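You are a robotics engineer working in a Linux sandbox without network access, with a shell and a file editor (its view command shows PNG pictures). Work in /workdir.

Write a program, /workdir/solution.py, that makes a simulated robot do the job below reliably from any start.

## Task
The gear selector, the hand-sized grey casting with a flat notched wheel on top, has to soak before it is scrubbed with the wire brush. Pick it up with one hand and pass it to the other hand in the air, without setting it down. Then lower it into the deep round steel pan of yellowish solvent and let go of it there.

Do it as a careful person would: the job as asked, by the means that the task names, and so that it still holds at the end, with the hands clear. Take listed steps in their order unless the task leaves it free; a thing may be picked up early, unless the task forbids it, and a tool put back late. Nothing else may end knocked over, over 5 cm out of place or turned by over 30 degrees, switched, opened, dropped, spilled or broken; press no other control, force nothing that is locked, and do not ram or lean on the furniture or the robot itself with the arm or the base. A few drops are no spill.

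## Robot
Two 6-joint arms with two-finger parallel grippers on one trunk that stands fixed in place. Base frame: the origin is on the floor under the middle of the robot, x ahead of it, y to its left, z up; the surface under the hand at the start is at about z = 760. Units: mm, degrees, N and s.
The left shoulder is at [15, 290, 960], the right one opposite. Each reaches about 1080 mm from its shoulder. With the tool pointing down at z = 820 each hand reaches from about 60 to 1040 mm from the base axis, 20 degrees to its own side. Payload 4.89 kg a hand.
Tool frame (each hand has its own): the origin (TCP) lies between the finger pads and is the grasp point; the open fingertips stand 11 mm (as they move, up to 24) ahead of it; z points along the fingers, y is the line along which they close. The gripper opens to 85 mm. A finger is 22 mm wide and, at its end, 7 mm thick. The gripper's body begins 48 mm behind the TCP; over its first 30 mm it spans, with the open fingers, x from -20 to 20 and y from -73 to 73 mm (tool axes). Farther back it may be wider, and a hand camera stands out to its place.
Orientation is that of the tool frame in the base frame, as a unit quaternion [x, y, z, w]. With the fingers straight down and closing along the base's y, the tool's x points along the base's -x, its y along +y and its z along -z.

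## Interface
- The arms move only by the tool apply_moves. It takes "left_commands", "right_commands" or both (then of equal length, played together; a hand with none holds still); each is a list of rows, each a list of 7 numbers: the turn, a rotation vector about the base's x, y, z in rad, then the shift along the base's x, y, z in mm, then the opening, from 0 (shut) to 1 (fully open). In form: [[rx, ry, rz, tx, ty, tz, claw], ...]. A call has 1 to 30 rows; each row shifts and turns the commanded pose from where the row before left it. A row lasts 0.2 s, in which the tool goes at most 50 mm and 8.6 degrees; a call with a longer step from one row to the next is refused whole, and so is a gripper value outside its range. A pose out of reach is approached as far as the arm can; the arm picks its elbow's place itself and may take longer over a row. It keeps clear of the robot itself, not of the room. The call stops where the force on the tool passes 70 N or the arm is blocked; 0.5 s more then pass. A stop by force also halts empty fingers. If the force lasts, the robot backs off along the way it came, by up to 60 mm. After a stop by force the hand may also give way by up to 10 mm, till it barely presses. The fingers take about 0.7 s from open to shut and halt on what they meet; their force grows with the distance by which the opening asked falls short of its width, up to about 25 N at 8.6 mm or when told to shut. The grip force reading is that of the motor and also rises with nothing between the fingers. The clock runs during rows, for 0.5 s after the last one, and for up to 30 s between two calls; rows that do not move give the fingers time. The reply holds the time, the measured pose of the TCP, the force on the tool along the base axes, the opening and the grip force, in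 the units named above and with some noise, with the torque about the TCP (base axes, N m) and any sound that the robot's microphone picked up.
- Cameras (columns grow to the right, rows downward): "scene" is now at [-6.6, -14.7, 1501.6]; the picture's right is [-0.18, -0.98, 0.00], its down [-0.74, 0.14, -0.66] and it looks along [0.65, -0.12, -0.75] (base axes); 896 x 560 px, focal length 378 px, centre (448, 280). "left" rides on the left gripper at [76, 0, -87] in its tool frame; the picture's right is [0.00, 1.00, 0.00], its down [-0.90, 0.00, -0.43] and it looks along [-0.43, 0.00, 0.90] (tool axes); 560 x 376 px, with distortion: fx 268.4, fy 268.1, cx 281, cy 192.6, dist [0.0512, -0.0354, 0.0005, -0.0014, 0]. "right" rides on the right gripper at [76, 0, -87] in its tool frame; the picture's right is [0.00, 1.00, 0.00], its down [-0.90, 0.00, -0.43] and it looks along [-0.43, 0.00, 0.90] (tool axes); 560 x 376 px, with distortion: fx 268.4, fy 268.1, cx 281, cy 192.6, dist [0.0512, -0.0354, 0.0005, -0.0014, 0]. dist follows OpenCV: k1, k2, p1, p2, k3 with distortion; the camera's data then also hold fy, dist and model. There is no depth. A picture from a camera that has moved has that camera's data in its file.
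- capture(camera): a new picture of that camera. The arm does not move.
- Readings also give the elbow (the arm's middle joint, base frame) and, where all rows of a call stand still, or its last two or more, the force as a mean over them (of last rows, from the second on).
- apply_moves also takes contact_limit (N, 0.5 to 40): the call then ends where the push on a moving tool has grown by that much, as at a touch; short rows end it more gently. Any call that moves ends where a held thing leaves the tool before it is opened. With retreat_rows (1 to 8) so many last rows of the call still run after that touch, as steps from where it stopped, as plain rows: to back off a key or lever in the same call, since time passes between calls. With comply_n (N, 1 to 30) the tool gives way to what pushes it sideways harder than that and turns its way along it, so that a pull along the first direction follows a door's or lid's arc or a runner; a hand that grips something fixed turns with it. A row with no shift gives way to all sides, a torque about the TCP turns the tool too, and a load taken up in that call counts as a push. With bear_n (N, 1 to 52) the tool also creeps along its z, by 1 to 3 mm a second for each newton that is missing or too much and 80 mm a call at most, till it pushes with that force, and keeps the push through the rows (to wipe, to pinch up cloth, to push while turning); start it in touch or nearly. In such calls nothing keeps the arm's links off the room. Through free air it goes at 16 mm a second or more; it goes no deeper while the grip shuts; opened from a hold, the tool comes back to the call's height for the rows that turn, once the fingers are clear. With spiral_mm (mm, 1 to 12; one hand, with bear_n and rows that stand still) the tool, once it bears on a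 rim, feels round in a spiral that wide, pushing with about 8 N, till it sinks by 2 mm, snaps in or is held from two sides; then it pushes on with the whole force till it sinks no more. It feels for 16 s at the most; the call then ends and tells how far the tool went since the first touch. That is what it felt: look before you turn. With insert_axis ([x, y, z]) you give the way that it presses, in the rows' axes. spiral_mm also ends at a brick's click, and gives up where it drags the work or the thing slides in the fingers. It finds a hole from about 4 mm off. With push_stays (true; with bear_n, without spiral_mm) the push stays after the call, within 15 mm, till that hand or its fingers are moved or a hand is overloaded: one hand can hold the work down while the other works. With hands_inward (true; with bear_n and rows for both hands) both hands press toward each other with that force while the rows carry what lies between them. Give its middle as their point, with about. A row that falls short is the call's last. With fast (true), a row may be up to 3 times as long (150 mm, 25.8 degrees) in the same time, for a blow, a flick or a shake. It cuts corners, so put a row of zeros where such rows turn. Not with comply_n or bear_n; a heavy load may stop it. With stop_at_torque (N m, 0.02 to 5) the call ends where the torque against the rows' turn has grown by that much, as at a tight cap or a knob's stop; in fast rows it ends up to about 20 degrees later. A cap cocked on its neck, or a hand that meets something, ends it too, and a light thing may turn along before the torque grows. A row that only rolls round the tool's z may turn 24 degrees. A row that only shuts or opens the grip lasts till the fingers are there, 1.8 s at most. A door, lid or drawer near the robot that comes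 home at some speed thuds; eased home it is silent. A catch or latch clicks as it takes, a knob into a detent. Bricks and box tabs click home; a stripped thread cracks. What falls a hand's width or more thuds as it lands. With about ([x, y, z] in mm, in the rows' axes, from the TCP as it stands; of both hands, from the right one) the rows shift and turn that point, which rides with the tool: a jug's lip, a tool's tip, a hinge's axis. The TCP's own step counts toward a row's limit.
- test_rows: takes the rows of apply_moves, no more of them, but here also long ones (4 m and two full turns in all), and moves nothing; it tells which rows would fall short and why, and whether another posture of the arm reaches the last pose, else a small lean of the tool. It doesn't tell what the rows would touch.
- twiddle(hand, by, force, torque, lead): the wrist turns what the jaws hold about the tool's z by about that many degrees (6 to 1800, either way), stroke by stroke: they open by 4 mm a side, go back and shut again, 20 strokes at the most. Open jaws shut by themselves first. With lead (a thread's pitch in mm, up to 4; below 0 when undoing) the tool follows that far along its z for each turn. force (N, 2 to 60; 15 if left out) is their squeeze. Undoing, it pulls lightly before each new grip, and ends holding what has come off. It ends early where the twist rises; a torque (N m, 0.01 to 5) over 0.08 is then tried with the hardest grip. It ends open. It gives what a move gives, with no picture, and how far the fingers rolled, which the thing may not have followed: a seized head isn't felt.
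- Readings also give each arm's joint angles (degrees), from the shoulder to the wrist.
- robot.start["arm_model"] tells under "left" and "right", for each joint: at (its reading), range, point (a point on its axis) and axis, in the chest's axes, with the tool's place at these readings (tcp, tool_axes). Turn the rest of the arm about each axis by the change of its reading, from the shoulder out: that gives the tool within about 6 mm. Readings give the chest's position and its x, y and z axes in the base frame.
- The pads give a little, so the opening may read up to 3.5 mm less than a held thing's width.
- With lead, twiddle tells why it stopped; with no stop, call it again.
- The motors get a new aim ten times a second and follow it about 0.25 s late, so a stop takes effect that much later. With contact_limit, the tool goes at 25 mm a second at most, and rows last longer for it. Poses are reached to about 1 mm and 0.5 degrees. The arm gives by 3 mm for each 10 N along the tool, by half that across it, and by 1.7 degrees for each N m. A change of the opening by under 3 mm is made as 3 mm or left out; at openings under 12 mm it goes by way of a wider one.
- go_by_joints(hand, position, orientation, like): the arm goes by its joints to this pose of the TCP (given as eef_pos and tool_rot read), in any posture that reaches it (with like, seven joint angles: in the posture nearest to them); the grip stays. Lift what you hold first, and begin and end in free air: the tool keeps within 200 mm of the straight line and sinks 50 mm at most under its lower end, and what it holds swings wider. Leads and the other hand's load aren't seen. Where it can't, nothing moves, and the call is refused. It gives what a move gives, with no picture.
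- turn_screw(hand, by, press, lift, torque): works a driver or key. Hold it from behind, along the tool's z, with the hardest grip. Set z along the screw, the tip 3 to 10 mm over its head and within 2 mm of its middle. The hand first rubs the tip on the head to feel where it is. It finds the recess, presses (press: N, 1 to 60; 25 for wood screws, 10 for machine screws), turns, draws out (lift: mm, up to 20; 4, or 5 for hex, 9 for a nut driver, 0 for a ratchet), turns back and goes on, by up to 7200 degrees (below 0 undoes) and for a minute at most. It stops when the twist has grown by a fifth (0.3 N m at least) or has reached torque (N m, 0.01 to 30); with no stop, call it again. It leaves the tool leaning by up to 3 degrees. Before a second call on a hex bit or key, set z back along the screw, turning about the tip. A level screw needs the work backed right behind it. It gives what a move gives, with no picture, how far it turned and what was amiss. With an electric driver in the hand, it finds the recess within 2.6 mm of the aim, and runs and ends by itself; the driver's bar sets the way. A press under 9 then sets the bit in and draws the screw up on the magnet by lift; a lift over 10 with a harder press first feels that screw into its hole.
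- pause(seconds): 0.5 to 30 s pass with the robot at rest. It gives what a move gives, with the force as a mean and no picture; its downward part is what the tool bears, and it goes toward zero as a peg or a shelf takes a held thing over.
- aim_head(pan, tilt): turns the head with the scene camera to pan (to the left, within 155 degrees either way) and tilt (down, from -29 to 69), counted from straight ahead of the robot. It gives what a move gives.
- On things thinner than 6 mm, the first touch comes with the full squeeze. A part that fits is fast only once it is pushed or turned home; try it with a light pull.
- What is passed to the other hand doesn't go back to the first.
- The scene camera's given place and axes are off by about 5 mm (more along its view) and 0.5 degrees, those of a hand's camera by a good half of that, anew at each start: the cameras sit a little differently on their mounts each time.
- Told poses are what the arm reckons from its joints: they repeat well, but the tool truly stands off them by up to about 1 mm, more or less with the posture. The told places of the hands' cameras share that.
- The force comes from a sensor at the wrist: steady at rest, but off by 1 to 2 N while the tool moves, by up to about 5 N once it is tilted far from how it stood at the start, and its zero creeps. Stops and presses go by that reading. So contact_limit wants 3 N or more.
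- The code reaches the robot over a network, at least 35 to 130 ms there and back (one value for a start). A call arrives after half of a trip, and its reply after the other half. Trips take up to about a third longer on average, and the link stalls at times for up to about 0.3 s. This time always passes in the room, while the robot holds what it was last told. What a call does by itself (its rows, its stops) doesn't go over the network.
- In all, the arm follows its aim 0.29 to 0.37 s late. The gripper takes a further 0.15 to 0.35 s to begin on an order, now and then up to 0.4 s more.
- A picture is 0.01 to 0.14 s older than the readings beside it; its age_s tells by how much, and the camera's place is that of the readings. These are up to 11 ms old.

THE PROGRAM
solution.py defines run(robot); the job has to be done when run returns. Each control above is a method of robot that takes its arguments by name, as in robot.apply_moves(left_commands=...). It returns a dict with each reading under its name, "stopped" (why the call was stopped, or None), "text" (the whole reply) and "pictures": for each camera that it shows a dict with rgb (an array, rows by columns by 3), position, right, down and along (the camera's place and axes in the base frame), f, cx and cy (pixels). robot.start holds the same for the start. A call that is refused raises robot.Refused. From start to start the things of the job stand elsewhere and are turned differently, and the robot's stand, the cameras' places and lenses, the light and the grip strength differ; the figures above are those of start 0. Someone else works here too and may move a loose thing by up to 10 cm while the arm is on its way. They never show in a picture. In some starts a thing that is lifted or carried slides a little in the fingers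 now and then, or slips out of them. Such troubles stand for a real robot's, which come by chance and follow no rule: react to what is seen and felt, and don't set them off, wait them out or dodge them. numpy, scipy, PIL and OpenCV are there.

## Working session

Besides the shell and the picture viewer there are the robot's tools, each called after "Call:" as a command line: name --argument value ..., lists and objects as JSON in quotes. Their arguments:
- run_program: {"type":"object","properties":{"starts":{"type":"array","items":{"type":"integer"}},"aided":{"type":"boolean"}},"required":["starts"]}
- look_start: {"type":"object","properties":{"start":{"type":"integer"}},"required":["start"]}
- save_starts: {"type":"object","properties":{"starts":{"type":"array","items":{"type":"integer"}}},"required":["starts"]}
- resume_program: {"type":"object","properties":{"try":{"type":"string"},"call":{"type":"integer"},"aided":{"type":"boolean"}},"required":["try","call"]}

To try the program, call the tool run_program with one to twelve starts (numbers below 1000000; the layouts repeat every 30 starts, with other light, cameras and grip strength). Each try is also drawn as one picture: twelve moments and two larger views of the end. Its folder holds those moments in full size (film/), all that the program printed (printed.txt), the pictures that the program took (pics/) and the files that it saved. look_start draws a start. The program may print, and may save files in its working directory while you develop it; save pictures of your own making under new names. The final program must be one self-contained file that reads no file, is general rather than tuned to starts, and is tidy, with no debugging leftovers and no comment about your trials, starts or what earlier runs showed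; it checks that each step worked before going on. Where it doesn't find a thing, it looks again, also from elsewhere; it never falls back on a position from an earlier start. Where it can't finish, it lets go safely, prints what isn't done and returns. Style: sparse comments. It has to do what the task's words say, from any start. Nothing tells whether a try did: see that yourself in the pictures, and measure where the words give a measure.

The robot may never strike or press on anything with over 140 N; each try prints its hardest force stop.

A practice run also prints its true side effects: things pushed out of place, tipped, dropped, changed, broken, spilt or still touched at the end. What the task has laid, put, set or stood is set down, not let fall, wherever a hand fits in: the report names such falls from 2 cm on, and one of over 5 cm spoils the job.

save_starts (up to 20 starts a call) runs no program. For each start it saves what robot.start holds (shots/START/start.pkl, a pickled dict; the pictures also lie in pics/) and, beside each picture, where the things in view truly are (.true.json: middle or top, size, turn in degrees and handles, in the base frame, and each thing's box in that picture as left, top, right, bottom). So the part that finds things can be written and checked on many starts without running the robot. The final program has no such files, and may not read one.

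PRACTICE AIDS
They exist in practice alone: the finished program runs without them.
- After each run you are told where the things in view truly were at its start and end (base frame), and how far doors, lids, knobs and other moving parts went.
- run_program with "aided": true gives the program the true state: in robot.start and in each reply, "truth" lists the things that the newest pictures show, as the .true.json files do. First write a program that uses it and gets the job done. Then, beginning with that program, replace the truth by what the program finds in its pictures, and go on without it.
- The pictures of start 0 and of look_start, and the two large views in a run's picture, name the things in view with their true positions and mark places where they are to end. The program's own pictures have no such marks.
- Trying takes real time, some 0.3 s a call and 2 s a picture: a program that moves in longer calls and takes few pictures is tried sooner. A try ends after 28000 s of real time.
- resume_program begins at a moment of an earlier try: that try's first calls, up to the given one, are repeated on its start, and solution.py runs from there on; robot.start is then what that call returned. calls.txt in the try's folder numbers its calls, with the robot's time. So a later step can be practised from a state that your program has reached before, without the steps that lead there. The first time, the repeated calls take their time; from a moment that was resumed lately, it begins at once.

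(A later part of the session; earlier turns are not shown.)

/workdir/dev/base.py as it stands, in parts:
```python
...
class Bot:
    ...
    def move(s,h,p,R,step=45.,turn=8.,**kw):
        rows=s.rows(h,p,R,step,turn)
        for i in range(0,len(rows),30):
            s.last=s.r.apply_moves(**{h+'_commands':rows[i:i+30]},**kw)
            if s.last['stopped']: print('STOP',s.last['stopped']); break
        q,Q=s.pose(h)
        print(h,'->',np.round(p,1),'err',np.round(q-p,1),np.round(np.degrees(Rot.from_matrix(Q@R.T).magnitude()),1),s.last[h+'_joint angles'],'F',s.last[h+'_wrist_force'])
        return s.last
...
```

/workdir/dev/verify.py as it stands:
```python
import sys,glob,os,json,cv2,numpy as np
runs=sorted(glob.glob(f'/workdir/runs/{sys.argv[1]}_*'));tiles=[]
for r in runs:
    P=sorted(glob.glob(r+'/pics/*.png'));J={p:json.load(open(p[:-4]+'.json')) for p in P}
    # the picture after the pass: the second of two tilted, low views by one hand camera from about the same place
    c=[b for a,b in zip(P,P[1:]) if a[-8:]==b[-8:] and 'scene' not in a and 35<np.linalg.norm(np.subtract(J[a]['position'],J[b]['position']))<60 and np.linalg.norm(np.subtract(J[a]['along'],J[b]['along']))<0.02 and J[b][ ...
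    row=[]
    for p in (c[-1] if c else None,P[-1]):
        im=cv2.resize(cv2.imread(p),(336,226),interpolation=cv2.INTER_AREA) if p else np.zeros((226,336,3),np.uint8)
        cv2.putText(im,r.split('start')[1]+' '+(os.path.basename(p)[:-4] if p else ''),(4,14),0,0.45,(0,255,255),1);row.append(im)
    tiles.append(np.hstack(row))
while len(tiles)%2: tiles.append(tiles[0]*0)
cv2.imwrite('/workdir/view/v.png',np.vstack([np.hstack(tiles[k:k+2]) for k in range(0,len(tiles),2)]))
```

View /workdir/view/v.png

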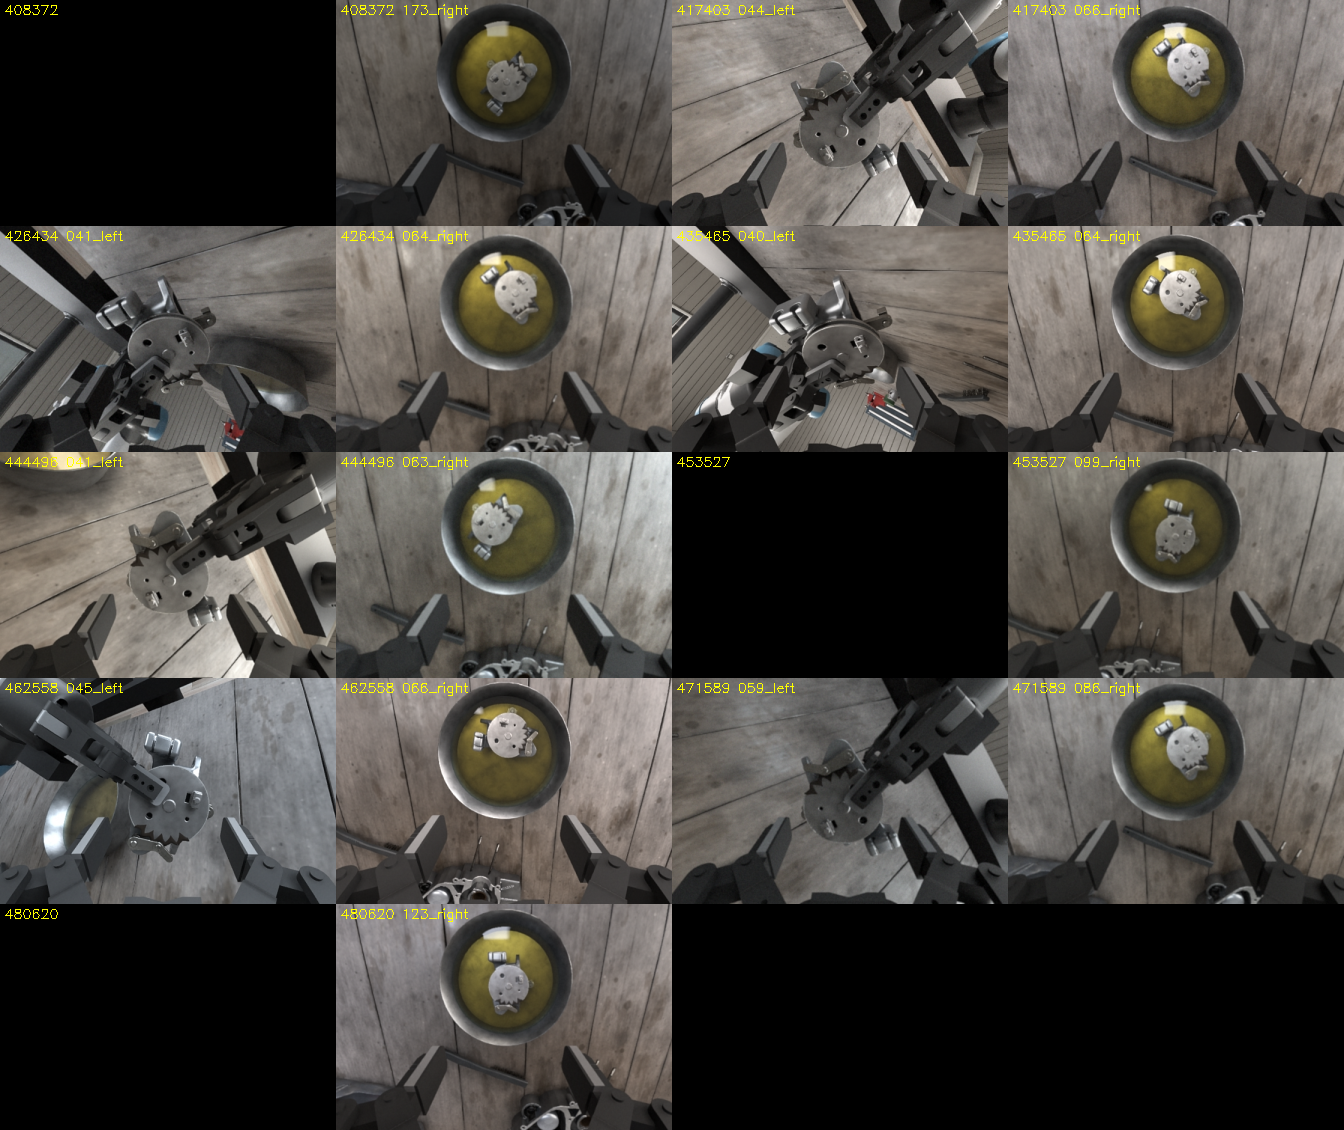

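View /workdir/runs/032_start408372/film.png

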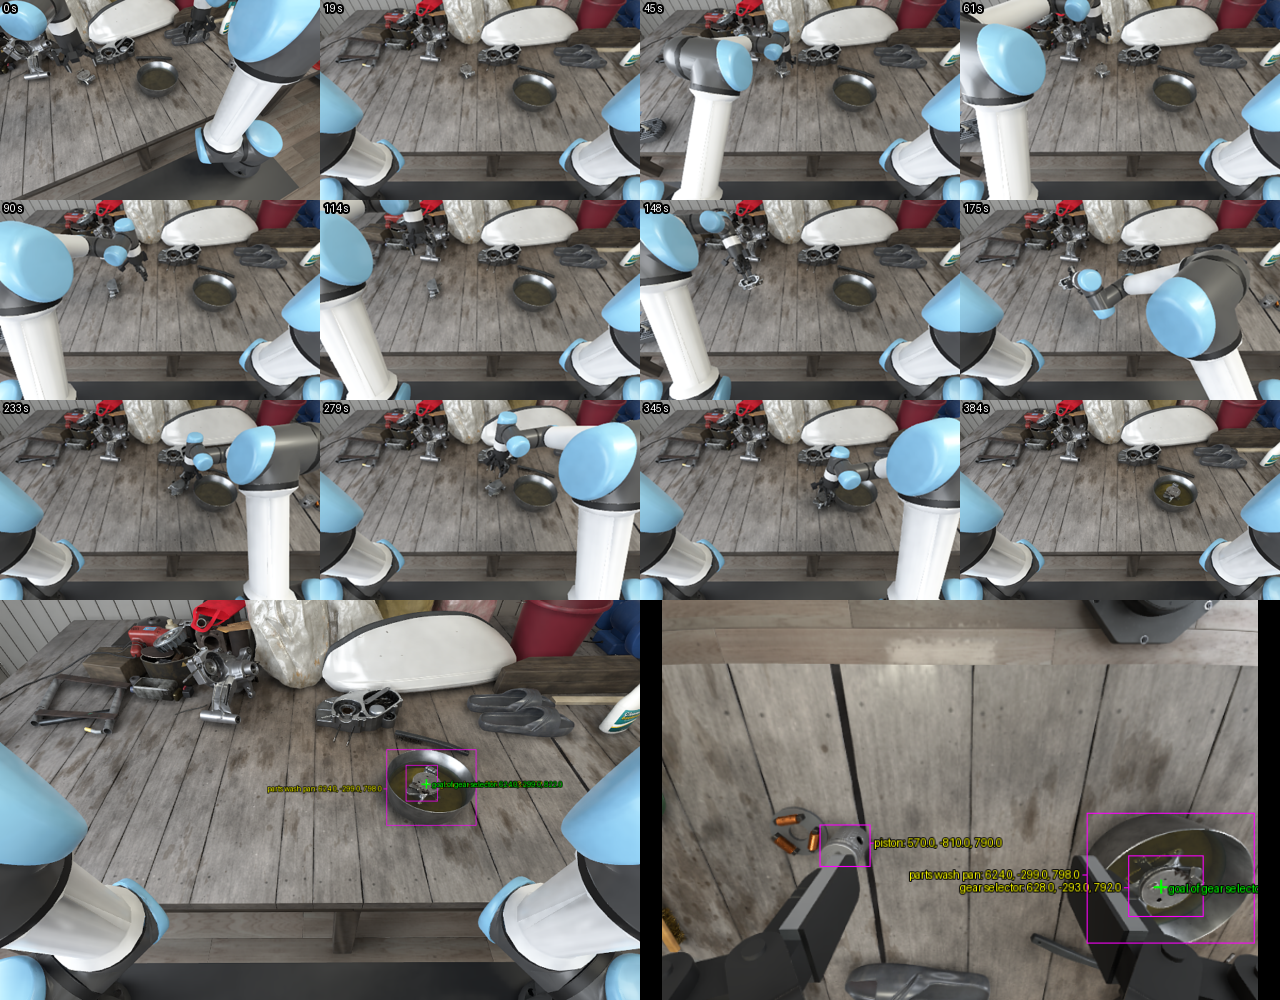

